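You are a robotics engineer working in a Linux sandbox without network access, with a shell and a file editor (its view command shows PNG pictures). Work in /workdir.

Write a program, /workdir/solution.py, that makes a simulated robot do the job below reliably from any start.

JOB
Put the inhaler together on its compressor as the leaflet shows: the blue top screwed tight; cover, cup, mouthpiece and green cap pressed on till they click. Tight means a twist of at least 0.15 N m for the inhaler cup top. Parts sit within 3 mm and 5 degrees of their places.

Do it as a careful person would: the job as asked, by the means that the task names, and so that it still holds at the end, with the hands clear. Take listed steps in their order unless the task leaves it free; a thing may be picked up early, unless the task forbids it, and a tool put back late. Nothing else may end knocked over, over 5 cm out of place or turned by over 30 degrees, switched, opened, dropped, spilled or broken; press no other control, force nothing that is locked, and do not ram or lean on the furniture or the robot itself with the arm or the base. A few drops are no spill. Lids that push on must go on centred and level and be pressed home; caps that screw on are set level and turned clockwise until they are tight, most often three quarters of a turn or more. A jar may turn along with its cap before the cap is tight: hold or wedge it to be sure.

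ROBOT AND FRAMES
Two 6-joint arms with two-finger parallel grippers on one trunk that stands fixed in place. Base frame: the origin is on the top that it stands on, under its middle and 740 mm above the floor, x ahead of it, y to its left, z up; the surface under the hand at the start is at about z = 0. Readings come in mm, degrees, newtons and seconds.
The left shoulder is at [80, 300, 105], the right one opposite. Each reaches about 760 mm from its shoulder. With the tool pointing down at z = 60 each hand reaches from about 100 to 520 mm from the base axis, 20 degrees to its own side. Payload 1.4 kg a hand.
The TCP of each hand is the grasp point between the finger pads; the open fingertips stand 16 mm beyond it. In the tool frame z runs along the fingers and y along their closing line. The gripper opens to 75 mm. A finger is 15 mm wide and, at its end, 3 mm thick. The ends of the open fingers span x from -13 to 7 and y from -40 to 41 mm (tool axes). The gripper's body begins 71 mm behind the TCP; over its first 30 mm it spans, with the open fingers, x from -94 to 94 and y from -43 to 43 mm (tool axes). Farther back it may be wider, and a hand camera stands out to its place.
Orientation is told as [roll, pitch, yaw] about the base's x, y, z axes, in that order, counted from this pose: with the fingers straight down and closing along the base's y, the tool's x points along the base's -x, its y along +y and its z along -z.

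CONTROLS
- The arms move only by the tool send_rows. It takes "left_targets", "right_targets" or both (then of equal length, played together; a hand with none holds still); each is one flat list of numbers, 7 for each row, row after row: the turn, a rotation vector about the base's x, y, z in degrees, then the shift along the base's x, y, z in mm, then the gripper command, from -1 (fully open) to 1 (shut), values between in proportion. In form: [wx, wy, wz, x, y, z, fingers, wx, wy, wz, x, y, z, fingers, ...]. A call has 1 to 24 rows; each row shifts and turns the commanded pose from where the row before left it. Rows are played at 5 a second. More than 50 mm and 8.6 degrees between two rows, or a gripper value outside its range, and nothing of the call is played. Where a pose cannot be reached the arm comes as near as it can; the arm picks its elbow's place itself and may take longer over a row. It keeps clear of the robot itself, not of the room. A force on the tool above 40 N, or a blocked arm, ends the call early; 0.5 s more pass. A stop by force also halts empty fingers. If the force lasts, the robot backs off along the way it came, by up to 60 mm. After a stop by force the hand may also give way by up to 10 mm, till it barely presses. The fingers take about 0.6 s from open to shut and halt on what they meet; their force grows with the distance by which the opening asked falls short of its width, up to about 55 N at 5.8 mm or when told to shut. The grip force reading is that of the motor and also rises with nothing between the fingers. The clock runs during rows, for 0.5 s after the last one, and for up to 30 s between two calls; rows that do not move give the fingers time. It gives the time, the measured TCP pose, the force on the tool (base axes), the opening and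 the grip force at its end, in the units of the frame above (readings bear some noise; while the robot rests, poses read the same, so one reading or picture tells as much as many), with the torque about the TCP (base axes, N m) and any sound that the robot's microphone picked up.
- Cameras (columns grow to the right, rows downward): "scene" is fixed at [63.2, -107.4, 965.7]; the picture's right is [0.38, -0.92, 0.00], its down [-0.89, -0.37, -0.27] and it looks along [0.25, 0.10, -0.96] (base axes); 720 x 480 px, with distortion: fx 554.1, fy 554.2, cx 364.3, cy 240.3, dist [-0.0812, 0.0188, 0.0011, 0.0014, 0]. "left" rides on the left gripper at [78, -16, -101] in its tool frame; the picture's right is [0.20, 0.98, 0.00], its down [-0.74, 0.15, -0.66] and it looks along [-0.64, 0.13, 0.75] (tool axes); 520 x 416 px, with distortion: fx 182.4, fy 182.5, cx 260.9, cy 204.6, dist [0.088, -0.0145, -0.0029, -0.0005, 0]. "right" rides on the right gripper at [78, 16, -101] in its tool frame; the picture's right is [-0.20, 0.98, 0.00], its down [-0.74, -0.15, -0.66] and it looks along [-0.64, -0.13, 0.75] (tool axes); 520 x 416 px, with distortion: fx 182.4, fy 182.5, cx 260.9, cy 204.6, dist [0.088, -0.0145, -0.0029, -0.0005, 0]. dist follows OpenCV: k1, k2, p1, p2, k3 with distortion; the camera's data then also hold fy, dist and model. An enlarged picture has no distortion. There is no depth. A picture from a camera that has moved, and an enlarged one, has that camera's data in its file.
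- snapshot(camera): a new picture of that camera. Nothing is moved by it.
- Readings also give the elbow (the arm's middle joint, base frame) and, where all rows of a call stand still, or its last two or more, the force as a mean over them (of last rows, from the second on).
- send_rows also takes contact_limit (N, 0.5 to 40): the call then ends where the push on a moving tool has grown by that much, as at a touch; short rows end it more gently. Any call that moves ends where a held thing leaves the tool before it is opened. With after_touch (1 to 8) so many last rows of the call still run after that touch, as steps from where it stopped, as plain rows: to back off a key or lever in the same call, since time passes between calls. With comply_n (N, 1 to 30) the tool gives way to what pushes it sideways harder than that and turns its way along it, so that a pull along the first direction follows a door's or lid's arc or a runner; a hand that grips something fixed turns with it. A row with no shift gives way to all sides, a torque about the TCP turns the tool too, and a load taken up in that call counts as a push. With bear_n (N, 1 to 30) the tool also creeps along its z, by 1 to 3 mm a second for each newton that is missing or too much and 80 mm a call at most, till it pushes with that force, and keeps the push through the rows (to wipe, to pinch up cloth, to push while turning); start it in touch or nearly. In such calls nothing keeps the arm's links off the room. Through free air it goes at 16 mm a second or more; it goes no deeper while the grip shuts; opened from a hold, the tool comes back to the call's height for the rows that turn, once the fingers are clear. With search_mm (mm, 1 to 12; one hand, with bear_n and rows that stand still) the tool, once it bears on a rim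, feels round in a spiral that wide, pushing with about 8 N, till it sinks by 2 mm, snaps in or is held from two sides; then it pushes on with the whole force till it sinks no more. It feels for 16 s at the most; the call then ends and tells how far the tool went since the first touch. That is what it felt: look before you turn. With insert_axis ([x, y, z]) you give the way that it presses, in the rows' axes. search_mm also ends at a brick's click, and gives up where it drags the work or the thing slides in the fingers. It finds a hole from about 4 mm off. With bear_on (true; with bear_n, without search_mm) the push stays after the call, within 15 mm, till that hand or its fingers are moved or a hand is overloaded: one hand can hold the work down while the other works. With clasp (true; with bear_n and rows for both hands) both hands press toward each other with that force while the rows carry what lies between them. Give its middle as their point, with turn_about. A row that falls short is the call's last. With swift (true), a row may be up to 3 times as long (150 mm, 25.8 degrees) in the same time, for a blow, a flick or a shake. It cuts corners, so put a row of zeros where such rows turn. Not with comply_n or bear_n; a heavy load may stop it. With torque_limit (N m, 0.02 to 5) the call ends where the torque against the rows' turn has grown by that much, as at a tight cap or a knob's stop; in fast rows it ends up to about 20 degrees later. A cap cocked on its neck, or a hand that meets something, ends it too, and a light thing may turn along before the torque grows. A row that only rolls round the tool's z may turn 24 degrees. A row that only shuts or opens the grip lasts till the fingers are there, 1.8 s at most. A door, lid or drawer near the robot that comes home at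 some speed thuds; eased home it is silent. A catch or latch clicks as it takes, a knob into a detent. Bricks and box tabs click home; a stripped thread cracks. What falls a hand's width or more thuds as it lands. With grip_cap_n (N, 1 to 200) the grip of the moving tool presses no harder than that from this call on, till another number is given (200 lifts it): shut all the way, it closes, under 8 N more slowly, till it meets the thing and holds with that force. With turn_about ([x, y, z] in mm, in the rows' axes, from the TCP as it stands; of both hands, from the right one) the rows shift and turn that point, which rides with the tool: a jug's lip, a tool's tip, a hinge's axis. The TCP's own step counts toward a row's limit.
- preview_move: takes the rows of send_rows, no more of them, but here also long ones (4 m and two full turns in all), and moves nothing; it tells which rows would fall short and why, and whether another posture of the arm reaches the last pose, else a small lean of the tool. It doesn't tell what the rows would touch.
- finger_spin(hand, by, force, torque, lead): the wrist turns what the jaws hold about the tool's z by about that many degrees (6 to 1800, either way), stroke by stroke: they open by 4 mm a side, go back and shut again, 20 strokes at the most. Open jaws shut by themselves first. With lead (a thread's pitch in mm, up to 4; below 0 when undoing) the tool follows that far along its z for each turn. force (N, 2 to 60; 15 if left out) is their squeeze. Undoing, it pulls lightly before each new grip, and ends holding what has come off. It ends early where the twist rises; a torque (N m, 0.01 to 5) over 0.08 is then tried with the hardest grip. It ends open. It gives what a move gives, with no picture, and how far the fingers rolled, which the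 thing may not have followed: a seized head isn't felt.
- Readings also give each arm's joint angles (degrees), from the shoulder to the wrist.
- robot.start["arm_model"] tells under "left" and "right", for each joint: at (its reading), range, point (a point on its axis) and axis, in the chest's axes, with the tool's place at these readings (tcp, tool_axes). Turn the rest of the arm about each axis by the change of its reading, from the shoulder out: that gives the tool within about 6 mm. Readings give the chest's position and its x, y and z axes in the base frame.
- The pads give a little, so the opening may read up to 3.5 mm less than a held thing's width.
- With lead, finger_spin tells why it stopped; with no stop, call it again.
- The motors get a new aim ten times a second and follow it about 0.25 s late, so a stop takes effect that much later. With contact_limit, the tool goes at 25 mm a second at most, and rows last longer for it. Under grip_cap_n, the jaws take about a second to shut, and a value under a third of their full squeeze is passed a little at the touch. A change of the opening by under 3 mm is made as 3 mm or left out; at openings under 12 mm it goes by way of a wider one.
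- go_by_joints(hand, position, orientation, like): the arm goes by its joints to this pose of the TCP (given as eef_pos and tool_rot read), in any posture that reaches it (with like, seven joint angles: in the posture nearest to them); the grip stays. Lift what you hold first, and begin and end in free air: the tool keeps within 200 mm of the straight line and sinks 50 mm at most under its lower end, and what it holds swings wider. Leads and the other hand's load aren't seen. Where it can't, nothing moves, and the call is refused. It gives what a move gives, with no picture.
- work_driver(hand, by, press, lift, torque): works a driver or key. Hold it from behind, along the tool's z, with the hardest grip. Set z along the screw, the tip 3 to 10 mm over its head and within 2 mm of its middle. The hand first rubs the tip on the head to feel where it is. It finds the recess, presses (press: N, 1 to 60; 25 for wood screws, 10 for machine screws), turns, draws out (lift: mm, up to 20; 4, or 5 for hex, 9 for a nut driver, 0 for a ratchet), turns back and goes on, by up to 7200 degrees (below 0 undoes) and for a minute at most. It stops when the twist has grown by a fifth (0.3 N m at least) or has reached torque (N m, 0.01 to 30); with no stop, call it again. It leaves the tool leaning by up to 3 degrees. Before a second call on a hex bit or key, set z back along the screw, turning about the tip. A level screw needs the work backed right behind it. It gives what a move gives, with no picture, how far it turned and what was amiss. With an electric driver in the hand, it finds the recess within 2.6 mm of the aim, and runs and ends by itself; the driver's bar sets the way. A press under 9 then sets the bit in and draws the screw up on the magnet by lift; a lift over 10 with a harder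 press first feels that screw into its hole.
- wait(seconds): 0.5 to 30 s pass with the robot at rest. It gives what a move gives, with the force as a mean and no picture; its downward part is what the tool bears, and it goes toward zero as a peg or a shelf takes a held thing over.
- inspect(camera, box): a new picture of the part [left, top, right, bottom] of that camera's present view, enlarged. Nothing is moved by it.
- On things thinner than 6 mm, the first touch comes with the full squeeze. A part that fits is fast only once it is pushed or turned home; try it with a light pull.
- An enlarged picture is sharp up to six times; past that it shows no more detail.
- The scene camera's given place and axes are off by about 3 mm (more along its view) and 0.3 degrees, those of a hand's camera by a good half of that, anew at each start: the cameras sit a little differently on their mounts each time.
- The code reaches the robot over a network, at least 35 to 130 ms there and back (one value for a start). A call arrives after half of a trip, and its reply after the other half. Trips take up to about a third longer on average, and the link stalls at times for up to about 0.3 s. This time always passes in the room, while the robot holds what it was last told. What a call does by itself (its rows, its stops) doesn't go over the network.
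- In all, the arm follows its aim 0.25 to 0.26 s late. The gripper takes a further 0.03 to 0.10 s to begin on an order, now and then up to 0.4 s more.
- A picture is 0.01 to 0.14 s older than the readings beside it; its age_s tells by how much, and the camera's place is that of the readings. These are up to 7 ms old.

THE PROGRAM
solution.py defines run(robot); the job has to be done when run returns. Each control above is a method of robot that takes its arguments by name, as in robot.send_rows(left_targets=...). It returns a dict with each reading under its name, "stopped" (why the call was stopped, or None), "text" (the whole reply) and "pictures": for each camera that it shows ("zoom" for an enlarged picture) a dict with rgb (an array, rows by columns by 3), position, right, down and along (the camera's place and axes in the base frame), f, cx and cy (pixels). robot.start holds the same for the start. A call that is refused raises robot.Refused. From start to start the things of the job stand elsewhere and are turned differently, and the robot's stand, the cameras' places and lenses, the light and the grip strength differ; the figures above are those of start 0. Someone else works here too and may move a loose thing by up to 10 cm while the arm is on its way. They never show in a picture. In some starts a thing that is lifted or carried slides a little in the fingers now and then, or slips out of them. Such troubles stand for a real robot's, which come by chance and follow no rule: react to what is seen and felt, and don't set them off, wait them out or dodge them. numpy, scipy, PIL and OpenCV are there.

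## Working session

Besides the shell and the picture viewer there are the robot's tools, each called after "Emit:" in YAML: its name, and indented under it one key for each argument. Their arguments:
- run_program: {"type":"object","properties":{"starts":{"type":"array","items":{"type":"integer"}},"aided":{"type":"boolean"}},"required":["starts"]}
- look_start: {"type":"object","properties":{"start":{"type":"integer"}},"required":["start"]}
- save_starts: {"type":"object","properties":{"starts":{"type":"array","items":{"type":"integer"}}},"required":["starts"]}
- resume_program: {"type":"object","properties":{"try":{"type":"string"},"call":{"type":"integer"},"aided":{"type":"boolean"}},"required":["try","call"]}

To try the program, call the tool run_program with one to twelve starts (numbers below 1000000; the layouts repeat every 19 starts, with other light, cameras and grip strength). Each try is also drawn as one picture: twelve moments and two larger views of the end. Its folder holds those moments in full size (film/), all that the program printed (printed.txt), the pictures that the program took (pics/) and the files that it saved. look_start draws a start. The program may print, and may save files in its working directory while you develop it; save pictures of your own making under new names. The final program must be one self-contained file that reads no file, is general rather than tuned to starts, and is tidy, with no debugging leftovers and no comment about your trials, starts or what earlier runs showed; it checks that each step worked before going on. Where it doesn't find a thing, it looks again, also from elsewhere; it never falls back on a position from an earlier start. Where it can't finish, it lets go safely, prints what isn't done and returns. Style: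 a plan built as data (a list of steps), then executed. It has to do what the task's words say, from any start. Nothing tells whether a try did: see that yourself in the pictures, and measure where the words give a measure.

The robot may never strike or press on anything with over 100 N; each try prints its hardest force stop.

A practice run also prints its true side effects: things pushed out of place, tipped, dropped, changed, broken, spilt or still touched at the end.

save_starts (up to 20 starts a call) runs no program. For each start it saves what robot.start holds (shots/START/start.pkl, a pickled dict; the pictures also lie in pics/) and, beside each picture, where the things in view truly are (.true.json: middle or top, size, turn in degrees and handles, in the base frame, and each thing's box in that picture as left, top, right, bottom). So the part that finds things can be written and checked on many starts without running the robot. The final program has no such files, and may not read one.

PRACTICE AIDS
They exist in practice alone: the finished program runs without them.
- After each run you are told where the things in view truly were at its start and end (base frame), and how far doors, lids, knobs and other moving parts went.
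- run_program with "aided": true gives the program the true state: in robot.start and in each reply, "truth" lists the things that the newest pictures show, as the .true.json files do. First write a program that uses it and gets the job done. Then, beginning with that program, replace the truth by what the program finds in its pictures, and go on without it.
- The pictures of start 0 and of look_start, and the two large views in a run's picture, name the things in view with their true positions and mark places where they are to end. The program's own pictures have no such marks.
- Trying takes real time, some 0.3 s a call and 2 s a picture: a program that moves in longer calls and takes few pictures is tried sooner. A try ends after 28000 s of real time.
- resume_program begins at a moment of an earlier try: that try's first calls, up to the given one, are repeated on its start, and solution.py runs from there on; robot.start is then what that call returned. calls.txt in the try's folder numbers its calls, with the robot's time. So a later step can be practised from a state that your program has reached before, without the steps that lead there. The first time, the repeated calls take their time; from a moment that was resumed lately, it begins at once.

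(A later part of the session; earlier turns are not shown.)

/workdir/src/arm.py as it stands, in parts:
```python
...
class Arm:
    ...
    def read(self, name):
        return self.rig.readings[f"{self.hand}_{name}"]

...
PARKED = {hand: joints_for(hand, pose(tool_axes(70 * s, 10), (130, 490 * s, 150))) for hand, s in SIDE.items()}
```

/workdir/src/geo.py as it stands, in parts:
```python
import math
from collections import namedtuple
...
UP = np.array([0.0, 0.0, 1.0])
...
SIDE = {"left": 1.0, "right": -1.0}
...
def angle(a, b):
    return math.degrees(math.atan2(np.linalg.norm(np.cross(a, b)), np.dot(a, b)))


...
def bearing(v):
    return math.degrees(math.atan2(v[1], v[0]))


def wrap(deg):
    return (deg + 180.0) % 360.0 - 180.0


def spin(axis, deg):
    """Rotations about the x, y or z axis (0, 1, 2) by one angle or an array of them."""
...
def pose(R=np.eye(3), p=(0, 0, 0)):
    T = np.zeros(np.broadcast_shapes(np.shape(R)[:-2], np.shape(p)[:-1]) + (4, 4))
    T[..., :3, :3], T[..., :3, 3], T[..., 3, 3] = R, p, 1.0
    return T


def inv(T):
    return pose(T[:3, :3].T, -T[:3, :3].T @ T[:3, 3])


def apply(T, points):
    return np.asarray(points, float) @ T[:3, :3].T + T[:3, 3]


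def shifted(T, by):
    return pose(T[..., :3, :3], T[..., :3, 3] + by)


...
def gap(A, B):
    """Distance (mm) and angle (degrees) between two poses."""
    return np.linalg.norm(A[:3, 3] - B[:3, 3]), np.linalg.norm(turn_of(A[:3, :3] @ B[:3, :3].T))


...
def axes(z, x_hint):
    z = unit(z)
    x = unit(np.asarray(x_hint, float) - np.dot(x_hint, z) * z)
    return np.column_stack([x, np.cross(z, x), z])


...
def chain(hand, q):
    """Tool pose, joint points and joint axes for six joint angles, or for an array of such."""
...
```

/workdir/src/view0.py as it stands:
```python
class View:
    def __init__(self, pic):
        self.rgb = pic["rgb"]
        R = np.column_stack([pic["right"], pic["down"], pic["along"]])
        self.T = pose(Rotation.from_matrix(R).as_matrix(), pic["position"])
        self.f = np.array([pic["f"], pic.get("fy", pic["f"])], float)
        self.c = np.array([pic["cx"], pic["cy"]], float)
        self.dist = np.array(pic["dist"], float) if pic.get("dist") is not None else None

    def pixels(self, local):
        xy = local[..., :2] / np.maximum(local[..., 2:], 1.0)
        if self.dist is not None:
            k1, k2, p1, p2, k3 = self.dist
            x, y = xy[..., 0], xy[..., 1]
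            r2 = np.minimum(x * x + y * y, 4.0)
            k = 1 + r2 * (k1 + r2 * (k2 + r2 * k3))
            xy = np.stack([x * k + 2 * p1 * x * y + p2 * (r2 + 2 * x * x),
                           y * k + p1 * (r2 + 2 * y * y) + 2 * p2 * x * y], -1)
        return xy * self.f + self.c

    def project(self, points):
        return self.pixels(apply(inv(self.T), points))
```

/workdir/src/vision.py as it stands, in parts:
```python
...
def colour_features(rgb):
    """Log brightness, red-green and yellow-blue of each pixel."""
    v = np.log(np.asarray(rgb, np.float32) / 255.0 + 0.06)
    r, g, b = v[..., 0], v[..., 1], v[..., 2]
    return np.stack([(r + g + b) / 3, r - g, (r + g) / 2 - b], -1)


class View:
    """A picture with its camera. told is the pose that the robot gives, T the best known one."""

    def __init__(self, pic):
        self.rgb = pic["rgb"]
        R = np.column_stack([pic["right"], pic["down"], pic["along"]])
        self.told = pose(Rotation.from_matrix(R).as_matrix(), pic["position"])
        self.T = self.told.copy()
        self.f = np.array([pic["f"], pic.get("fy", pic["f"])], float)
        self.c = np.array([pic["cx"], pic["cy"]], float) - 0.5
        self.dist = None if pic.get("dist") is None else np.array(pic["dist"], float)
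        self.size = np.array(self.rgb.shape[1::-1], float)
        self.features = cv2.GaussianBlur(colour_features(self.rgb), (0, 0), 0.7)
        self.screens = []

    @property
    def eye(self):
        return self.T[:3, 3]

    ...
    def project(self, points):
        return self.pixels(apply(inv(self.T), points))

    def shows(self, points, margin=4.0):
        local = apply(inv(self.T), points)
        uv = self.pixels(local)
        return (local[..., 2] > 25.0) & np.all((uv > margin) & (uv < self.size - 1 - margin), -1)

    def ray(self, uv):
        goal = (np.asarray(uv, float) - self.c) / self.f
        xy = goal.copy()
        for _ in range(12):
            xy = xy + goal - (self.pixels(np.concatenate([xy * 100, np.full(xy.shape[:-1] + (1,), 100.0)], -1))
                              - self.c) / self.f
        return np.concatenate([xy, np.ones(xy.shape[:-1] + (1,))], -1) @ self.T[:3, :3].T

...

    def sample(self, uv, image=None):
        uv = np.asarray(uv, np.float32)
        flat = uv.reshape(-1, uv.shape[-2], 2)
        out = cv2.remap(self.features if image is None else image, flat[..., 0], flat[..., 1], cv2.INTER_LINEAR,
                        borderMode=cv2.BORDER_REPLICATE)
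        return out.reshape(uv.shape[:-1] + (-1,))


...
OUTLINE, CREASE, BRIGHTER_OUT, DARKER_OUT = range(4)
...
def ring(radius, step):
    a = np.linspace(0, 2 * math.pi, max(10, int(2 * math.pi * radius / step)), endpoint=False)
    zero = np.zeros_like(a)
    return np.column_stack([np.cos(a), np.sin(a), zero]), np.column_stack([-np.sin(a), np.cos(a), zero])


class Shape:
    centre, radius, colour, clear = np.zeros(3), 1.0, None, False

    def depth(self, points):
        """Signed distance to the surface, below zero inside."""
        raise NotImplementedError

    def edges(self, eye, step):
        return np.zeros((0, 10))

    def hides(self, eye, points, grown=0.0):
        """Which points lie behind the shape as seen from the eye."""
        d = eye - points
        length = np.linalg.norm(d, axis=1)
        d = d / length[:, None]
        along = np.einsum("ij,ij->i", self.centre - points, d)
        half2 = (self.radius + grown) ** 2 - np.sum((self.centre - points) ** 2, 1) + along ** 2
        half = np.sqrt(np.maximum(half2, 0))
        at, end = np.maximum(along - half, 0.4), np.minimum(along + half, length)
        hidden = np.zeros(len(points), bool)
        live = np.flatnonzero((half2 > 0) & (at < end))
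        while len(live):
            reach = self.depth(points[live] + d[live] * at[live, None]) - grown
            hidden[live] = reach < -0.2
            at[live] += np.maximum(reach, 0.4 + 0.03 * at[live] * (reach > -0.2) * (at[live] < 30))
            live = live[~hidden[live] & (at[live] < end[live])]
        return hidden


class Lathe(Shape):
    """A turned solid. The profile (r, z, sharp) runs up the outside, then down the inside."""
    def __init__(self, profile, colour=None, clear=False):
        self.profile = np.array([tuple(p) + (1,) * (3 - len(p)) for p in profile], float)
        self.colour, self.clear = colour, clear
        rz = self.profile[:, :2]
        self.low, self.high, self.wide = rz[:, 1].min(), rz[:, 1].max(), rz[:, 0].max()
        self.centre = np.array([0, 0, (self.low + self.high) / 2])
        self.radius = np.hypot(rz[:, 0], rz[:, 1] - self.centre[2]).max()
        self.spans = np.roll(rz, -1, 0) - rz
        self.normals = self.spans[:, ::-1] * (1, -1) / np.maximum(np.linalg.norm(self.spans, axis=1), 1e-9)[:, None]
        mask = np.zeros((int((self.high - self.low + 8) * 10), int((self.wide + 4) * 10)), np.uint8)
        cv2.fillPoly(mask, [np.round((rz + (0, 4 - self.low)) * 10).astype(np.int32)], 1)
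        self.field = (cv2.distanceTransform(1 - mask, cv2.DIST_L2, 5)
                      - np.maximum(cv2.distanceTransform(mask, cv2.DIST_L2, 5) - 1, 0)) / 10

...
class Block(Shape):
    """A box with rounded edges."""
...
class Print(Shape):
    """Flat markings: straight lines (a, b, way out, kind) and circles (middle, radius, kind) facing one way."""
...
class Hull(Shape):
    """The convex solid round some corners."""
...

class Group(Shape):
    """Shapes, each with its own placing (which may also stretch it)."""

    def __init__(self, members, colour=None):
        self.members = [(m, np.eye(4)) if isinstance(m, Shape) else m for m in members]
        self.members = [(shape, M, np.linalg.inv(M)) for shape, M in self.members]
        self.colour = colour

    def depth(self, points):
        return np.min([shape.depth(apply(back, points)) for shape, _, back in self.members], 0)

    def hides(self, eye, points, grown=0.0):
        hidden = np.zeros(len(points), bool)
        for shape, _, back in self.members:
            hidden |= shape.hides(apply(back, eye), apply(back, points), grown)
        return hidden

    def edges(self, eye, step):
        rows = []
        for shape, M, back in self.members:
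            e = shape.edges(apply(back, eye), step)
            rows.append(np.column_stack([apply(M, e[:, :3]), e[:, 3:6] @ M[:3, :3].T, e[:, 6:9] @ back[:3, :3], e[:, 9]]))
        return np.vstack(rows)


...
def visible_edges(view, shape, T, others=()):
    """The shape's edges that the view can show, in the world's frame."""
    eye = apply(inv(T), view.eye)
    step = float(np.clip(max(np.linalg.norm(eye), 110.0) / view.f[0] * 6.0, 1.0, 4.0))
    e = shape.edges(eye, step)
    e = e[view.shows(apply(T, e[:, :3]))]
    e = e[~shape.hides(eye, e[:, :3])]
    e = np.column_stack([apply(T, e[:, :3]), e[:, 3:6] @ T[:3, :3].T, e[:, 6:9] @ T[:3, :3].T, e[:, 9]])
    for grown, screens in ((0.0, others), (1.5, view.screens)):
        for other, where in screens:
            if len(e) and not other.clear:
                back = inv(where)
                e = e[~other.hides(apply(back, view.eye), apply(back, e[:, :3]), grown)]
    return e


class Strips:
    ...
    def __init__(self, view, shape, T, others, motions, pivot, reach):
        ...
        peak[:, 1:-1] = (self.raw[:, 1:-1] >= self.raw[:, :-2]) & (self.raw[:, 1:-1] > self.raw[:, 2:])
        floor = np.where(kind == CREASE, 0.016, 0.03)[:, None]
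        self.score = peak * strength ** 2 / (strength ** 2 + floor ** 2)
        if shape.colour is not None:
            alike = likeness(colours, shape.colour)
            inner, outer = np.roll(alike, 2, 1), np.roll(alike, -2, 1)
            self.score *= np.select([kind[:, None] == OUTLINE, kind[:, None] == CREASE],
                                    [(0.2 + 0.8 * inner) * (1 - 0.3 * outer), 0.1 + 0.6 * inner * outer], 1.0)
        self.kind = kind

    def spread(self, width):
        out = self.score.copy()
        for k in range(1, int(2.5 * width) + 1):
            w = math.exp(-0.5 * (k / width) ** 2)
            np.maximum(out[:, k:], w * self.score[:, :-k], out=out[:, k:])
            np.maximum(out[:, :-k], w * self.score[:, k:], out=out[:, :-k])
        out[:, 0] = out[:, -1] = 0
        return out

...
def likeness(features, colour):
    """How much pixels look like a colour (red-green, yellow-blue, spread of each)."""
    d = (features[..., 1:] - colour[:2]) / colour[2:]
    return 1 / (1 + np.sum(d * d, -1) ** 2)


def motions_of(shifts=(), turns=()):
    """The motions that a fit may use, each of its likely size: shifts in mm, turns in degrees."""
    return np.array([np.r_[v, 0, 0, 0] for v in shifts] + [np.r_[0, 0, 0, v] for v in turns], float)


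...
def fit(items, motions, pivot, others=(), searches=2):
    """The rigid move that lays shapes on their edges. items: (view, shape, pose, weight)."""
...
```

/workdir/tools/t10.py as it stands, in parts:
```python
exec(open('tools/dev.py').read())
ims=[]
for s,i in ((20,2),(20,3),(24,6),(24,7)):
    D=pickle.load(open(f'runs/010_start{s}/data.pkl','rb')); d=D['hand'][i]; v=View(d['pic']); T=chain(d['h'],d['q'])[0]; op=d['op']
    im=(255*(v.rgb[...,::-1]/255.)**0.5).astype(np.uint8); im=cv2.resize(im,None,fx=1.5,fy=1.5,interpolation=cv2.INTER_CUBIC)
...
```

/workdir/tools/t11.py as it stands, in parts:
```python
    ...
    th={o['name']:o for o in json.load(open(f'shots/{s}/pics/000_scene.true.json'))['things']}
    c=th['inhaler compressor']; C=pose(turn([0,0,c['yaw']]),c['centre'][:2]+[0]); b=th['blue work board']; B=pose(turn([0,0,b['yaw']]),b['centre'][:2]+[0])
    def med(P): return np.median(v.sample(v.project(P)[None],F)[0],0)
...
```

View /workdir/pics/a.png

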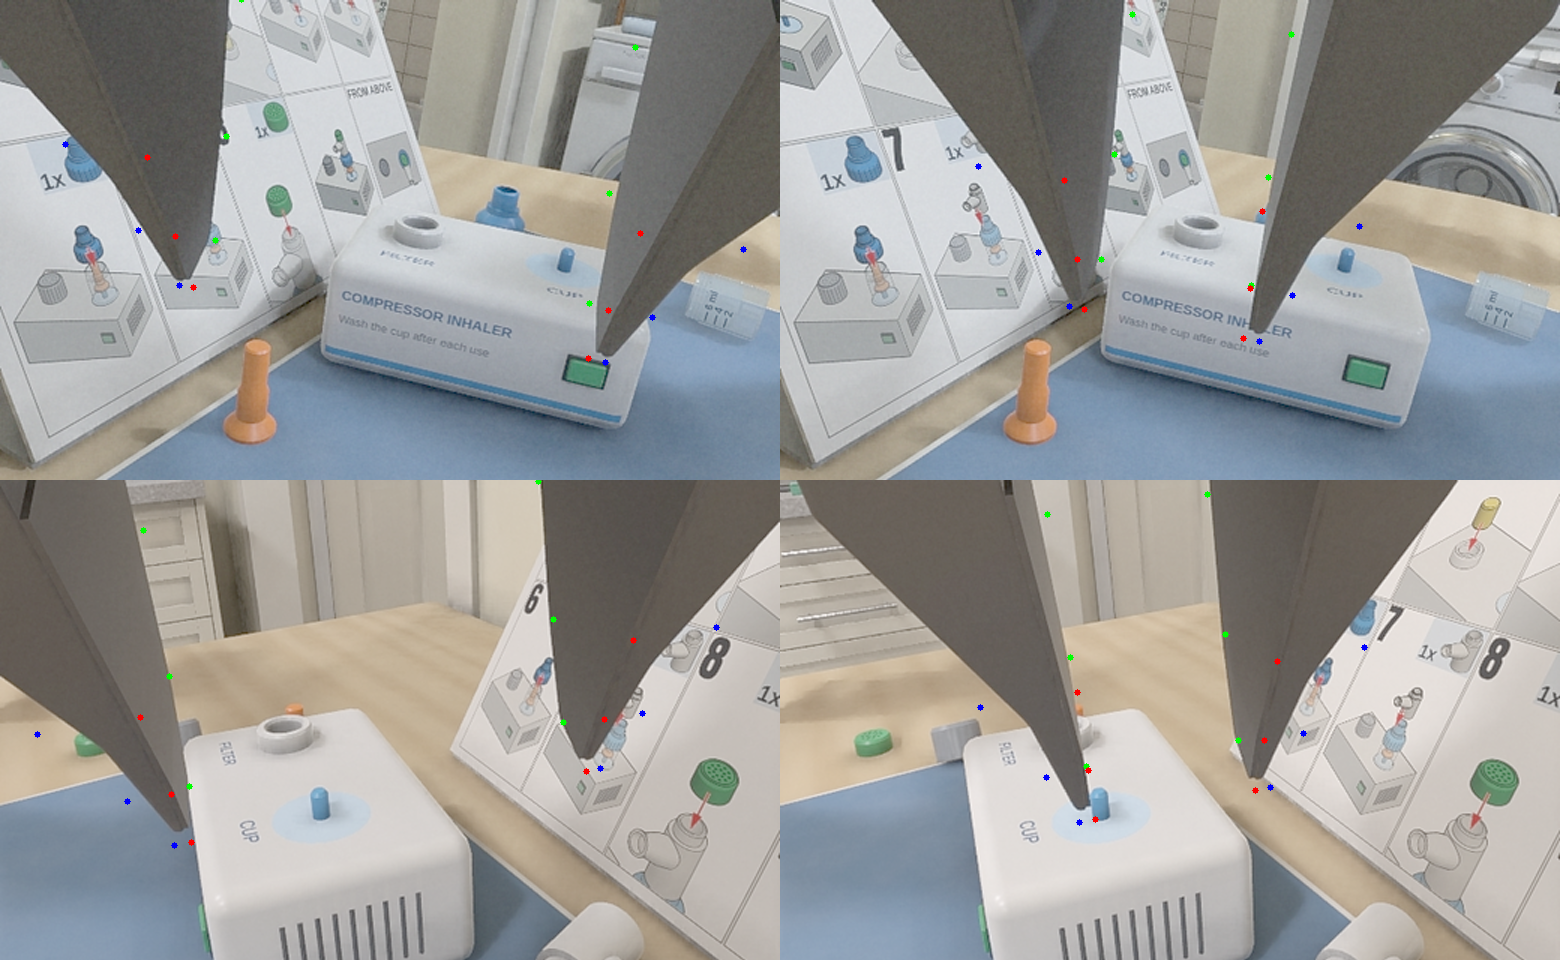

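```bash
cd /workdir && rm -f src/mosaic.py src/view0.py && python3 - <<'E'
s=open('src/vision.py').read()
s=s.replace('''        self.features = cv2.GaussianBlur(colour_features(self.rgb), (0, 0), 0.7)
        self.screens = []
''','''        self.features = cv2.GaussianBlur(colour_features(self.rgb), (0, 0), 0.7) - cast
        self.screens = []
''').replace("def __init__(self, pic):","def __init__(self, pic, cast=np.zeros(3, np.float32)):")
s=s.replace('''    def sample(self, uv, image=None):
        uv = np.asarray(uv, np.float32)
        flat = uv.reshape(-1, uv.shape[-2], 2)
        out = cv2.remap(self.features if image is None else image, flat[..., 0], flat[..., 1], cv2.INTER_LINEAR,
                        borderMode=cv2.BORDER_REPLICATE)
        return out.reshape(uv.shape[:-1] + (-1,))
''','''    def sample(self, uv):
        uv = np.asarray(uv, np.float32)
        return cv2.remap(self.features, uv[..., 0], uv[..., 1], cv2.INTER_LINEAR, borderMode=cv2.BORDER_REPLICATE)

    def sees(self, points, things=(), grown=0.0):
        """Which points lie in the picture, and neither behind the robot nor behind these things."""
        seen = self.shows(points)
        for by, screens in ((grown, things), (grown + 1.0, self.screens)):
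            for shape, T in screens:
                if seen.any() and not shape.clear:
                    back = inv(T)
                    seen[seen] = ~shape.hides(apply(back, self.eye), apply(back, points[seen]), by)
        return seen

    def box(self, points, most=6.0):
        """The part of the picture to enlarge so that it holds these points."""
        uv = np.clip(self.project(points), 0, self.size)
        half = self.size / 2 * np.clip((np.ptp(uv, axis=0) / self.size).max(), 1 / most, 0.9)
        middle = np.clip((uv.min(0) + uv.max(0)) / 2, half, self.size - half)
        return np.r_[middle - half, middle + half]
''')
s=s.replace('''    e = e[view.shows(apply(T, e[:, :3]))]
    e = e[~shape.hides(eye, e[:, :3])]
    e = np.column_stack([apply(T, e[:, :3]), e[:, 3:6] @ T[:3, :3].T, e[:, 6:9] @ T[:3, :3].T, e[:, 9]])
    for grown, screens in ((0.0, others), (1.5, view.screens)):
        for other, where in screens:
            if len(e) and not other.clear:
                back = inv(where)
                e = e[~other.hides(apply(back, view.eye), apply(back, e[:, :3]), grown)]
    return e
''','''    e = e[view.sees(apply(T, e[:, :3]), others)]
    e = e[~shape.hides(eye, e[:, :3])]
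    return np.column_stack([apply(T, e[:, :3]), e[:, 3:6] @ T[:3, :3].T, e[:, 6:9] @ T[:3, :3].T, e[:, 9]])
''')
s=s.replace('''    centre, radius, colour, clear = np.zeros(3), 1.0, None, False
''','''    centre, radius, colour, clear = np.zeros(3), 0.0, None, False
    pieces = ()  # sets of points whose convex hulls make up the shape
''')
s=s.replace('''        mask = np.zeros((int((self.high''','''        outside = [ring(1.0, 0.5)[0] * r + UP * z for r, z in rz if r > 0]
        rising = np.diff(rz[rz[:, 0] > 0, 1]) > 0
        self.pieces = [np.vstack(pair) for pair, up in zip(zip(outside, outside[1:]), rising) if up]
        mask = np.zeros((int((self.high''')
s=s.replace('''class Group(Shape):''','''class Balls(Shape):
    """Spheres, one row each: middle and radius."""

    def __init__(self, balls):
        self.middles, self.radii = balls[:, :3], balls[:, 3]

    def hides(self, eye, points, grown=0.0):
        far = np.linalg.norm(points - eye, axis=1)[:, None]
        along = (points - eye) / far @ (self.middles - eye).T
        off = np.sum((self.middles - eye) ** 2, 1) - along ** 2
        return ((off < (self.radii + grown) ** 2) & (along > 0) & (along < far)).any(1)


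class Group(Shape):''')
s=s.replace('''        self.colour = colour

    def depth(self, points):
        return np.min(''','''        self.colour = colour
        self.pieces = [apply(M, piece) for shape, M, _ in self.members for piece in shape.pieces]
        self.centre = apply(self.members[0][1], self.members[0][0].centre)
        self.radius = max(np.linalg.norm(apply(M, m.centre) - self.centre) + m.radius for m, M, _ in self.members)

    def depth(self, points):
        return np.min(''')
s=s.replace('''        self.kind = kind

    def spread''','''
    def spread''')
open('src/vision.py','w').write(s)
E
cat > src/models.py <<'E'


# ---------------------------------------------------------------- the things of the job (mm)

MAT, WHITE = np.array([-0.23, -0.34, 0.1, 0.12]), np.array([0.0, 0.0, 0.08, 0.11])
PALE_BLUE = np.array([-0.13, -0.16, 0.07, 0.08])
BOARD_TOP, DECK, SOCKET, SPIGOT = 8.0, 75.6, -45.8, 39.9
BOARD_HALF, MAT_HALF = np.array([265.0, 135.0]), np.array([260.0, 130.0])
PEG = np.array([161.0, 65.0, 0.0])


def corners(*spans):
    return np.array(list(itertools.product(*spans)), float)


def board_shape():
    (x, y), z = MAT_HALF, BOARD_TOP
    lines = [line for s in (1, -1) for line in (((12 - x, s * y, z), (x - 12, s * y, z), (0, s, 0), BRIGHTER_OUT),
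                                                ((s * x, 12 - y, z), (s * x, y - 12, z), (s, 0, 0), BRIGHTER_OUT))]
    return Group([Hull(corners(*np.outer(BOARD_HALF, (-1, 1)), (0, z - 0.3))), Print(UP, lines, spacing=2.0)])


def compressor_shape():
    body = Block((-84.8, -54.8, 10.8), (84.8, 54.8, DECK), 9.0)
    spigot = Lathe([(0, -1, -1), (3.8, -1, -1), (3.8, 0), (3.8, 11.4, 0), (2.0, 13.3, 0), (0, 13.3)])
    socket = Lathe([(0, -1, -1), (15, -1, -1), (15, 0), (15, 8.5), (14, 9.8), (11, 9.8), (10, 8.5), (10, 0), (0, 0)])
    disc = Print(UP, circles=[(np.array([SPIGOT, 0, DECK]), 21.9, CREASE)])
    return Group([body, disc, (spigot, pose(p=(SPIGOT, 0, DECK))), (socket, pose(p=(SOCKET, 0, DECK)))])


def mouthpiece_shape(colour):
    body = Lathe([(0, 16), (11.4, 16, -1), (11.4, 0), (14.45, 0), (14.45, 38), (11, 38), (11, 45.7), (8.3, 45.7),
                  (8.3, 20, -1), (0, 20)])
    spout = Lathe([(0, 9, -1), (9.05, 9, -1), (9.05, 13, 0), (9, 24.8, 0), (7.05, 40.6, 0), (7.05, 48.5), (7.9, 48.5),
                   (7.9, 51.5), (5.9, 51.5), (5.9, 30, -1), (0, 30)])
    placing = pose(axes(spin(1, -18.0)[:, 0], (0, 1, 0)) @ np.diag([1.3, 1, 1]), (0, 0, 22.5))
    return Group([body, (spout, placing)], colour)


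def hand_shape(width):
    """The fingers and the gripper's body, in the tool's frame."""
    sections = ((-5, 6, 16, 2.5), (-19, 7, 0, 5), (-36, 7, -20, 10), (-72, 7, -48, 30), (-95, 7, -56, 30))
    fingers = [Hull([(x, s * (width / 2 + t), z) for back, front, z, thick in pair for x in (back, front)
                     for t in (0, thick)]) for s in (1, -1) for pair in (sections[:3], sections[2:])]
    return Group(fingers + [Hull(corners((-95, 11), (-70, 70), (-54, -90))), Hull(corners((-75, -12), (-32, 32), (-90, -190)))])


def hand_balls(hand, width):
    """Spheres that fill the fingers (the first FINGER_BALLS), the gripper's body and its camera."""
    rows = ((14.5, 1.5, (5.5, 0.5, -4.5)), (9, 2, (5, -3, -10)), (2, 2.8, (4.5, -5, -14.5)), (-7, 3.7, (3.5, -9, -21)),
            (-18, 5.5, (1.5, -14, -29)), (-31, 9, (-1, -21, -40)), (-46, 14, (-5, -32, -58)), (-58, 12, (-84,)))
    balls = [(x, s * (width / 2 + r), z, r) for z, r, xs in rows for x in xs for s in (1, -1)]
    balls += [(x, y, -74, 19) for x in (-5, -42, -79) for y in (-33, 0, 33)]
    balls += [(-44, 0, z, 33) for z in (-105, -135, -165)]
    balls += [(x, -SIDE[hand] * x / 5, -112, 11) for x in (5, 25, 45, 65)] + [(88, -SIDE[hand] * 17, -105, 20)]
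    return np.array(balls, float)


FINGER_BALLS = 44


class Part:
    """A loose part: its shape, where the fingers can hold it and how it sits on the compressor.

    bands: (radius, from, to) of its straight walls; seat: its pose on the compressor; sink: how far it goes down
    after it meets what takes it; squeeze: the grip (N); rests: (turn, height, likelihood) of its ways to lie.
    """

    def __init__(self, shape, bands, seat, sink, squeeze, rests):
        self.shape, self.bands, self.seat, self.sink, self.squeeze = shape, bands, seat, sink, squeeze
        self.round = isinstance(shape, Lathe)
        self.points = np.unique(np.vstack(shape.pieces).round(1), axis=0)
        self.rests = [(R, -(self.points @ R[2]).min(), likely) for R, likely in rests]


def on_deck(x, height, yaw=0.0):
    return pose(spin(2, yaw), (x, 0, DECK + height))


def rests_of(*tilts):
    return [(spin(1, tilt), 1.0 if tilt < 150 else 0.5) for tilt in tilts]


PARTS = {
    "filter": Part(Lathe([(0, 0), (8.2, 0), (9.3, 1.3), (9.3, 20.7), (8.2, 22), (0, 22)], np.array([0.08, 0.53, 0.1, 0.17])),
                   [(9.3, 1.5, 20.5)], on_deck(SOCKET, 0), 10.0, 8.0, rests_of(0, 90)),
    "cover": Part(Lathe([(0, 23), (15.5, 23, -1), (15.5, 0), (18.5, 0), (18.5, 22.7), (16.5, 25.9), (0, 25.9)],
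                        np.array([-0.035, -0.055, 0.07, 0.1])),
                  [(18.5, 0, 22.5)], on_deck(SOCKET, 0), 10.0, 25.0, rests_of(0, 90, 180)),
    "cup": Part(Lathe([(0, 0), (16.7, 0), (18.9, 2), (18.9, 38), (17.2, 38, 0), (17.2, 47, 0), (16.5, 48), (15.5, 48),
                       (15.5, 20, -1), (0, 20)], np.array([-0.07, -0.08, 0.11, 0.17]), clear=True),
                [(18.9, 2, 38)], on_deck(SPIGOT, 0), 13.0, 25.0, rests_of(0, 90, 180)),
    "cone": Part(Lathe([(0, 0), (12.7, 0), (12.7, 1, 0), (7.6, 8.2), (7.45, 21, 0), (6, 28.3, 0), (6, 44.7), (5.1, 46), (0, 46)],
                       np.array([0.58, 0.87, 0.25, 0.3])),
                 [(6.0, 29, 44.5)], on_deck(SPIGOT, 18), 30.0, 12.0, rests_of(0, 98.5)),
    "top": Part(Lathe([(0, 12), (18.5, 12, -1), (18.5, 0), (21.8, 0), (21.8, 14), (14.4, 22), (14.4, 26), (11.35, 26), (11.35, 40.4),
                       (10.3, 42.1), (8.8, 42.1), (8.8, 20, -1), (0, 20)], np.array([-0.62, -0.64, 0.27, 0.24])),
                [(21.8, 0, 14), (11.35, 26, 40.4)], on_deck(SPIGOT, 38), 10.0, 25.0, rests_of(0, 90, 110.5, 180)),
    "mouthpiece": Part(mouthpiece_shape(np.array([0.01, 0.02, 0.08, 0.12])),
                       [(14.45, 0, 38), (11.0, 38, 45.7)], on_deck(SPIGOT, 64, -90), 16.0, 25.0,
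                       [(np.eye(3), 1.0)] + [(spin(1, 90) @ spin(2, s * 85.3), 1.0) for s in (1, -1)]),
    "cap": Part(Lathe([(0, 10), (11.3, 10, -1), (11.3, 0), (14.4, 0), (14.4, 10.8), (13.1, 13.2), (0, 13.2)],
                      np.array([-0.7, 0.07, 0.3, 0.22])),
                [(14.4, 0, 10.8)], on_deck(SPIGOT, 102), 8.0, 25.0, rests_of(0, 90, 180)),
}
SHAPES = {
    "board": board_shape(),
    "peg": Lathe([(0, 8, -1), (10, 8, -1), (10, 21, -1), (0, 21)]),
    "compressor": compressor_shape(),
    "leaflet": Hull([(x, y, z) for x in (-230, 230) for y, z in ((-2, 0), (120, 268), (195, 0), (195, 268))]),
    **{name: part.shape for name, part in PARTS.items()},
}


class World:
    """Where the things are believed to be. Parts that are fitted follow the compressor."""

    def __init__(self):
        self.places, self.fitted = {}, []

    def put(self, name, T):
        self.places[name] = T
        if name == "board":
            self.places["peg"] = T @ pose(p=PEG)
        if name == "compressor":
            self.places.update({part: self.seat(part) for part in self.fitted})

    def seat(self, name):
        return self.places["compressor"] @ PARTS[name].seat

    def things(self, skip=()):
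        return [(SHAPES[name], T) for name, T in self.places.items() if name not in skip]

    def inside_board(self, point):
        """How far a point lies within the board's outline."""
        return (BOARD_HALF - np.abs(apply(inv(self.places["board"]), point)[..., :2])).min(-1)

    def level(self, point):
        return BOARD_TOP * np.clip(0.75 + self.inside_board(point) / 20.0, 0, 1)

    def room(self, points, skip=()):
        """Distance from each point to the table and the things on it."""
        room = points[..., 2].copy()
        for shape, T in self.things(skip):
            near = np.sum((points - apply(T, shape.centre)) ** 2, -1) < (shape.radius + 65.0) ** 2
            room[near] = np.minimum(room[near], shape.depth(apply(inv(T), points[near])))
        return room
E
sed -i 's/^import math$/import itertools\nimport math/' src/geo.py
cat > src/find.py <<'E'


# ---------------------------------------------------------------- finding things

CELL = 2.5
TABLE_GRID = np.stack(np.meshgrid(np.arange(40.0, 620.0, CELL), np.arange(-540.0, 540.0, CELL), indexing="ij"), -1)


def from_above(view, z, things=()):
    """The picture's colours laid out on the table's grid at a height, and where it shows that grid."""
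    points = np.dstack([TABLE_GRID, np.full(TABLE_GRID.shape[:2], z)])
    coarse = points[::2, ::2]
    seen = view.sees(coarse.reshape(-1, 3), things, 3.0).reshape(coarse.shape[:2])
    return view.sample(view.project(points)), np.kron(seen, np.ones((2, 2), np.float32))


def peaks(score, count, apart):
    """Value, row and column of the highest places of a map."""
    score, found = score.astype(np.float32), []
    for _ in range(count):
        _, value, _, (column, row) = cv2.minMaxLoc(score)
        found.append((value, row, column))
        cv2.circle(score, (column, row), apart, -1e9, -1)
    return found


def best_places(layers, stencil, reach, yaws, count=1):
    """Level poses where maps agree best with a stencil, which gives each map's weights at points of its own frame."""
    n = int(reach / CELL)
    offsets = np.stack(np.meshgrid(*[np.arange(-n, n + 1) * CELL] * 2, indexing="ij"), -1)
    found = []
    for yaw in yaws:
        weights = stencil(*np.moveaxis(offsets @ spin(2, yaw)[:2, :2], -1, 0))
        score = sum(cv2.filter2D(np.float32(layer), -1, np.float32(w), borderType=cv2.BORDER_CONSTANT)
                    for layer, w in zip(layers, weights))
        found += [(value, pose(spin(2, yaw), (*TABLE_GRID[i, j], 0))) for value, i, j in peaks(score, min(count, 2), 16)]
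    best = []
    for _, T in sorted(found, key=lambda f: -f[0]):
        if len(best) < count and all(np.any(np.greater(gap(T, B), (25, 25))) for B in best):
            best.append(T)
    return best


def within(x, y, half):
    return (np.abs(x) < half[0]) & (np.abs(y) < half[1])


def share(mask):
    return mask / mask.sum()


def levelled(T):
    return pose(spin(2, bearing(T[:3, 0])), T[:3, 3] * (1, 1, 0))


def find_board(view):
    """The board's pose and the move that brings the view into agreement with its being level, or None."""
    colours, seen = from_above(view, BOARD_TOP)
    mat = (likeness(colours, MAT * (1, 1, 1.4, 1.4)) - 0.4) * seen
    T, = best_places([mat], lambda x, y: [2.0 * within(x, y, MAT_HALF) - within(x, y, MAT_HALF + 25)], 330,
                     np.arange(-110, -69, 2.0))
    rough = 1.0 if view.eye[2] > 400 else 3.0
    result = fit([(view, SHAPES["board"], T, 1.0)], motions_of(np.eye(3) * 4 * rough, np.diag([0.3, 0.3, 0.8]) * rough),
                 T[:3, 3], searches=3)
    if result.support < 0.45 or result.count < 50:
        return None
    found = result.move @ T
    return levelled(found), levelled(found) @ inv(found)


def colour_cast(view, world):
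    points = apply(world.places["board"], corners(range(-240, 241, 12), range(-112, 113, 12), [BOARD_TOP]))
    colours = view.sample(view.project(points[view.sees(points)])[None])[0]
    colours = colours[likeness(colours, MAT * (1, 1, 1.5, 1.5)) > 0.4]
    return np.float32([0, *(np.median(colours[:, 1:], 0) - MAT[:2])]) if len(colours) > 20 else np.zeros(3, np.float32)


def compressor_guesses(view):
    def stencil(x, y):
        disc = np.hypot(x - SPIGOT, y) < 21
        return [share(within(x, y, (78, 48)) & ~disc) - 0.4 * share(within(x, y, (102, 72)) & ~within(x, y, (86, 56))),
                0.6 * share(disc) - 0.6 * share((np.hypot(x - SPIGOT, y) < 36) & ~disc)]

    colours, seen = from_above(view, DECK)
    return best_places([likeness(colours, WHITE) * seen, likeness(colours, PALE_BLUE) * seen], stencil, 126,
                       range(0, 360, 8), 6)


def fit_assembly(views, world, T, motions, pivot, searches=2):
    """Fit the compressor at T together with the parts that are on it."""
    members = [("compressor", T)] + [(name, T @ PARTS[name].seat) for name in world.fitted]
    return fit([(view, SHAPES[name], P, 1.0) for view in views for name, P in members], motions, pivot, searches=searches)


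def find_leaflet(view, world):
    """The pose of the leaflet's lower edge: where the table's colour gives way to white behind the board."""
    colours, seen = from_above(view, 1.0, world.things(skip=("board", "leaflet")))
    behind = apply(inv(world.places["board"]), np.dstack([TABLE_GRID, 0 * seen]))[..., 1] - BOARD_HALF[1]
    white = (likeness(colours, WHITE * (1, 1, 1.3, 1.3)) - 0.4) * seen * (behind > 4)
    return best_places([white], lambda x, y: [np.sign(y) * within(x, y, (210, 20))], 225, np.arange(-104, -75, 1.5))[0]


def part_spots(view, world, name, count=3):
    """Places on the table that look most like a part, by colour and size."""
    part = PARTS[name]
    colours, seen = from_above(view, 20.0, world.things(skip=("board", "peg", name)))
    alike = np.float32(likeness(colours, part.shape.colour) * seen)
    size = min(band[0] for band in part.bands) / CELL
    near, far = (cv2.GaussianBlur(alike, (0, 0), size * k) for k in (0.6, 3.0))
    return [np.array([*TABLE_GRID[i, j], 20.0]) for value, i, j in peaks(near - far, count, 16) if value > 0.12]


def silhouette(view, shape, T, scale, size):
    mask = np.zeros(size, np.uint8)
    for piece in shape.pieces:
        outline = cv2.convexHull(np.float32((view.project(apply(T, piece)) + 0.5) * scale - 0.5))
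        cv2.fillConvexPoly(mask, np.rint(outline * 8).astype(np.int32), 1, shift=3)
    return mask


def fit_resting(view, world, name, T, loose=2.0):
    """Fit a part that lies on the table or the board. Across the board's edge it may lean."""
    part = PARTS[name]
    middle = apply(T, part.shape.centre)
    inside = world.inside_board(apply(T, part.points))
    astride = inside.min() < 2 and inside.max() > -2
    upright = abs(T[2, 2]) > 0.7
    turns = list(np.eye(3)[:2] * (7.0 if astride else 0.7))
    if not (upright and part.round):
        turns += [UP * 2.5 * loose] + ([] if part.round or upright else [T[:3, 2] * 3.0])
    motions = motions_of(np.diag([loose, loose, 2.5 if astride else 1.0]), turns)
    return fit([(view, part.shape, T, 1.0)], motions, middle, world.things(skip=(name,)))


Sighting = namedtuple("Sighting", "T score")


def recognise(view, world, name, spot, guesses=(), reach=30.0):
    """Try a part near a spot in all the ways it can rest; the best of them, with a score from 0 to 1."""
    part = PARTS[name]
    scale = min(1.0, np.linalg.norm(spot - view.eye) / view.f[0] / 0.9)
    alike = cv2.resize(np.float32(likeness(view.features, part.shape.colour)), None, fx=scale, fy=scale,
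                       interpolation=cv2.INTER_AREA)
    pixels = (np.indices(alike.shape)[::-1].reshape(2, -1).T + 0.5) / scale - 0.5
    on_level = view.on_level(pixels, spot[2])
    seen = view.sees(on_level, world.things(skip=(name, "board", "peg"))).reshape(alike.shape)
    alike = np.where(seen, alike, np.float32(0.3))
    allowed = (np.linalg.norm(on_level - spot, axis=1) < reach).reshape(alike.shape)

    def stencil(T):
        inner = silhouette(view, part.shape, T, scale, alike.shape)
        band = cv2.dilate(inner, np.ones((9, 9), np.uint8)) - inner
        return np.float32(inner / max(inner.sum(), 1) - 0.7 * band / max(band.sum(), 1))

    tries = []
    for R, height, likely in part.rests:
        for yaw in range(0, 360, 360 if part.round and abs(R[2, 2]) > 0.99 else 12):
            T = pose(spin(2, yaw) @ R, UP * (height + world.level(spot)))
            T = shifted(T, (spot - apply(T, part.shape.centre)) * (1, 1, 0))
            middle = apply(T, part.shape.centre)
            weights = stencil(T)
            anchor = np.rint((view.project(middle) + 0.5) * scale - 0.5).astype(int)
            x, y, w, h = cv2.boundingRect(np.uint8(weights != 0))
            if not (x <= anchor[0] < x + w and y <= anchor[1] < y + h):
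                continue
            score = cv2.filter2D(alike, -1, weights[y:y + h, x:x + w], anchor=tuple((anchor - (x, y)).tolist()))
            value, row, column = peaks(np.where(allowed, score, -1), 1, 1)[0]
            uv = view.project(middle) + ((column, row) - anchor) / scale
            lift = world.level(view.on_level(uv, middle[2])) - world.level(spot)
            tries.append((value - 0.04 * (1 - likely), shifted(T, view.on_level(uv, middle[2] + lift) - middle)))
    starts = list(guesses)
    for _, T in sorted(tries, key=lambda t: -t[0]):
        if len(starts) < 6 and all(angle(T[:3, 2], S[:3, 2]) > 18 or not part.round and gap(T, S)[1] > 18 for S in starts):
            starts.append(T)
    best = Sighting(None, 0.0)
    for T in starts:
        result = fit_resting(view, world, name, T)
        T = result.move @ T
        points = apply(T, part.points)
        shown = view.sees(points, world.things(skip=(name, "board", "peg"))).mean()
        score = 0.7 * result.support + 0.4 * np.sum(alike * stencil(T)) - 0.03 * (T[2, 2] < -0.7)
        score *= min(1.0, 0.3 + shown)
        if score > best.score:
            best = Sighting(T, score)
    return best
E
cat > tools/dev.py <<'E'
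import pickle, sys, os, time, json, glob
for _f in ('geo','vision','models','arm','find')+tuple(os.environ.get('MORE','').split()):
    exec(compile(open(f'/workdir/src/{_f}.py').read(),f'/workdir/src/{_f}.py','exec'))
exec(open('/workdir/tools/draw.py').read())
E
cat > tools/draw.py <<'E'
np.set_printoptions(precision=2,suppress=True,linewidth=200)
KEY={'compressor':'compr','filter':'felt','cover':'cover','cup':'medic','cone':'cone','top':'cup top','mouthpiece':'mouth','cap':'valve','board':'board','leaflet':'leaflet'}
def draw(view,things,scale=2,others=(),crop=None,text=''):
    im=cv2.resize(view.rgb[...,::-1],None,fx=scale,fy=scale,interpolation=cv2.INTER_CUBIC).copy(); allp=[]
    for shape,T in things:
        e=visible_edges(view,shape,T,list(others)+[(s,P) for s,P in things if s is not shape])
        uv=(view.project(e[:,:3])+0.5)*scale-0.5; allp.append(uv)
        for p,k in zip(uv,e[:,9]):
            cv2.circle(im,tuple(np.round(p*16).astype(int)),18,[(0,0,255),(0,255,0),(255,0,255),(0,255,255)][int(k)],-1,cv2.LINE_AA,4)
    if crop:
        uv=allp[0] if allp and len(allp[0]) else np.array([[0,0],view.size*scale]); c=(uv.min(0)+uv.max(0))/2; r=int(np.ptp(uv,axis=0).max()*0.6+8)
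        im=cv2.resize(cv2.getRectSubPix(im,(2*r,2*r),tuple(map(float,c))),(crop,crop),interpolation=cv2.INTER_AREA)
    if view.eye[2]<400: im=im[::-1,::-1].copy()
    for col,th in (((0,0,0),3),((255,255,255),1)): cv2.putText(im,text,(3,13),0,.42,col,th,cv2.LINE_AA)
    return im
def sheet(ims,cols,path,W=None):
    if W: ims=[cv2.resize(i,None,fx=W/i.shape[1],fy=W/i.shape[1],interpolation=cv2.INTER_AREA) for i in ims]
    H=max(i.shape[0] for i in ims); W=max(i.shape[1] for i in ims)
    M=np.zeros((-(-len(ims)//cols)*H,cols*W,3),np.uint8)
    for k,im in enumerate(ims): M[k//cols*H:k//cols*H+im.shape[0],k%cols*W:k%cols*W+im.shape[1]]=im
    cv2.imwrite(path,M)
def truth0(s,name):
    return [o for o in json.load(open(f'/workdir/shots/{s%19}/pics/000_scene.true.json'))['things'] if KEY[name] in o['name']][0]
def crop_pic(close,wide,box):
    """emulate inspect from a mosaic"""
    mid=(box[:2]+box[2:])/2; d=wide.ray(mid)@wide.T[:3,:3]; f=wide.f[0]*wide.size[0]/(box[2]-box[0]); k=f/close['f']
    cx,cy=wide.size/2-d[:2]/d[2]*f
    M=np.array([[k,0,cx-.5-k*(close['cx']-.5)],[0,k,cy-.5-k*(close['cy']-.5)]])
    return dict(close,rgb=cv2.warpAffine(close['rgb'],M,tuple(wide.size.astype(int).tolist())),f=f,fy=f,cx=cx,cy=cy,dist=None)
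E
cat > tools/t12.py <<'E'
exec(open('tools/dev.py').read())
def arm_balls(hand,q,width=75):
    T,P,_=chain(hand,q); b=hand_balls(hand,width); b[:,:3]=apply(T,b[:,:3])
    links=[np.r_[p,r] for a,c,r,n in ((P[0]-UP*90,P[1],55,3),(P[1],P[2],48,8),(P[2],P[3],48,8),(P[3],P[4],42,3)) for p in np.linspace(a,c,n)]
    return np.vstack([b,links])
ims=[]
for s in map(int,sys.argv[1:]):
    t0=time.time(); D=pickle.load(open(f'runs/010_start{s}/data.pkl','rb')); W=World(); v=View(D['wide'])
    v.screens=[(Balls(np.vstack([arm_balls(h,PARKED[h]) for h in SIDE])),np.eye(4))]
    r=find_board(v)
    if r is None: print(s,'no board'); continue
    W.put('board',r[0]); v.T=r[1]@v.T; cast=colour_cast(v,W); v.features-=cast
    def zoom(P):
        z=View(crop_pic(D['close'],v,v.box(P)),cast); z.T=v.T; z.screens=v.screens; return z
    b=truth0(s,'board'); off=(r[0][:3,3]-b['centre'])*(1,1,0); print(s,'board',off[:2],round(bearing(r[0][:3,0])-b['yaw'],1),cast[1:],round(time.time()-t0,1))
    G=compressor_guesses(v); z=zoom(apply(G[0],corners((-110,110),(-80,80),(0,90))))
    R=[fit_assembly([z],W,T,motions_of(np.diag([4,4,.5]),[UP*3]),T[:3,3]) for T in G]; k=int(np.argmax([f.support*min(1,f.count/150) for f in R]))
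    C=levelled(R[k].move@G[k]); c=truth0(s,'compressor'); W.put('compressor',C)
    print('  comp',k,np.array([f.support for f in R]),(C[:3,3]-c['centre']-off)[:2],round(wrap(bearing(C[:3,0])-c['yaw']),1),round(time.time()-t0,1))
    ims.append(draw(z,[(SHAPES['compressor'],C)],1,crop=195,text=f'{s} {R[k].support:.2f}'))
    L=find_leaflet(v,W); W.put('leaflet',L); c=truth0(s,'leaflet'); print('  leaflet',apply(inv(L),c['centre']+off)[:2],round(bearing(L[:3,0])-c['yaw'],1),end=' ')
    for n in ('cone','cap','top','filter','mouthpiece','cover','cup'):
        sc=[];best=None
        for sp in part_spots(v,W,n):
            z=zoom(sp+corners((-55,55),(-55,55),(0,))); g=recognise(z,W,n,sp); sc.append(g.score)
            if best is None or g.score>best[0].score: best=(g,z)
        if best is None or best[0].T is None: print(n,'none',end='; '); ims.append(np.zeros((195,195,3),np.uint8)); continue
        g,z=best; c=truth0(s,n); d=np.linalg.norm((apply(g.T,[18.5,0,23] if n=='mouthpiece' else PARTS[n].shape.centre)-c['centre']-off))
        print(n[:5],np.array(sc),f"d{d:.0f} t{angle(g.T[:3,2],UP):.0f}/{c['tilt']}",end='; ')
        if g.score>.55: W.put(n,g.T)
        ims.append(draw(z,[(SHAPES[n],g.T)],2,crop=195,text=f'{n} {g.score:.2f}'))
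    print(round(time.time()-t0,1))
sheet(ims,8,'pics/a.png')
E
python3 tools/t12.py 19 20 21 23 24 25 26
```

```text
19 board [ 0.12 13.34] 1.2 [0.02 0.05] 0.3
  comp 4 [0.11 0.1  0.12 0.11 0.19 0.14] [  38.77 -419.72] 113.0 1.0
  leaflet [301.28 120.83] -7.0 cone none; cap [0.75] d1 t0/0; top [0.38 0.55] d3 t0/0; filte [0.61 0.09 0.1 ] d1 t90/90; mouth [0.33 0.26 0.22] d296 t90/0; cover [0.24 0.24 0.4 ] d128 t90/0; cup [0.67 0.26 0.24] d2 t90/90; 13.4
20 board [1.58 4.13] 0.3 [-0.05 -0.07] 0.2
  comp 0 [0.76 0.35 0.27 0.34 0.32 0.3 ] [1.02 0.53] 0.6 0.8
  leaflet [ 0.06 92.09] 0.5 cone [0.61] d0 t0/0; cap [0.56] d1 t0/0; top [0.44] d4 t116/0; filte [0.69 0.07 0.06] d0 t0/0; mouth [0.28 0.62 0.23] d2 t90/90; cover [0.69 0.27 0.02] d1 t0/0; cup [0.52 0.24 0.06] d1 t90/90; 8.5
21 board [-3.12 -2.38] 0.1 [0.02 0.04] 0.2
  comp 0 [0.68 0.23 0.31 0.45 0.23 0.37] [-0.04  0.08] 0.5 1.0
  leaflet [ 2.08 91.91] -0.5 cone [0.66] d1 t0/0; cap none; top [0.58] d1 t0/0; filte [0.78 0.11 0.04] d1 t0/0; mouth [0.72 0.31 0.28] d1 t90/90; cover [0.66 0.19 0.18] d2 t0/0; cup [0.57 0.17 0.23] d1 t90/90; 10.3
23 board [-5.72 -0.94] 0.2 [0.03 0.04] 0.2
  comp 0 [0.75 0.33 0.26 0.31 0.27 0.3 ] [0.67 0.36] 0.2 1.0
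  leaflet [ 4.63 93.33] 0.5 cone [0.67] d0 t0/0; cap [0.71] d3 t19/19; top [0.53] d2 t0/0; filte [0.77 0.08 0.07] d0 t0/0; mouth [0.83 0.28 0.3 ] d1 t90/90; cover [0.22 0.78 0.25] d0 t0/0; cup [0.52 0.29 0.25] d3 t101/103; 9.9
24 board [-2.56 -0.72] 0.3 [0.03 0.03] 0.2
  comp 0 [0.73 0.31 0.26 0.3  0.26 0.27] [0.68 1.5 ] 0.5 1.0
  leaflet [ 4.41 92.98] 0.5 cone [0.67] d1 t0/0; cap [0.58] d1 t0/0; top [0.59] d1 t0/0; filte [0.71 0.08] d1 t0/0; mouth [0.68 0.27 0.19] d1 t90/90; cover [0.3  0.27 0.67] d3 t21/21; cup [0.47 0.29 0.24] d1 t90/90; 9.3
25 board [-4.43  7.36] 0.1 [0.01 0.07] 0.2
  comp 0 [0.5  0.09 0.29 0.12 0.73 0.  ] [1.3  0.74] 0.4 0.9
  leaflet [ 4.79 94.  ] 0.0 cone [0.68 0.68] d1 t0/0; cap [0.61] d2 t0/0; top none; filte [0.08 0.07 0.06] d529 t90/0; mouth [0.34 0.25 0.25] d481 t90/90; cover [0.25 0.62 0.24] d1 t0/0; cup [0.24 0.25 0.26] d333 t90/90; 9.5
26 board [-1.04 -1.5 ] -0.0 [0.02 0.02] 0.2
  comp 0 [0.8  0.32 0.31 0.33 0.33 0.27] [0.32 0.61] -0.1 0.9
  leaflet [ 3.19 92.49] -0.5 cone [0.61] d0 t0/0; cap [0.46] d9 t90/0; top [0.53] d1 t0/0; filte [0.59 0.08 0.08] d1 t90/90; mouth [0.8  0.24 0.28] d2 t90/90; cover [0.45 0.28 0.29] d2 t88/25; cup [0.57 0.48 0.27] d1 t90/90; 8.9
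```

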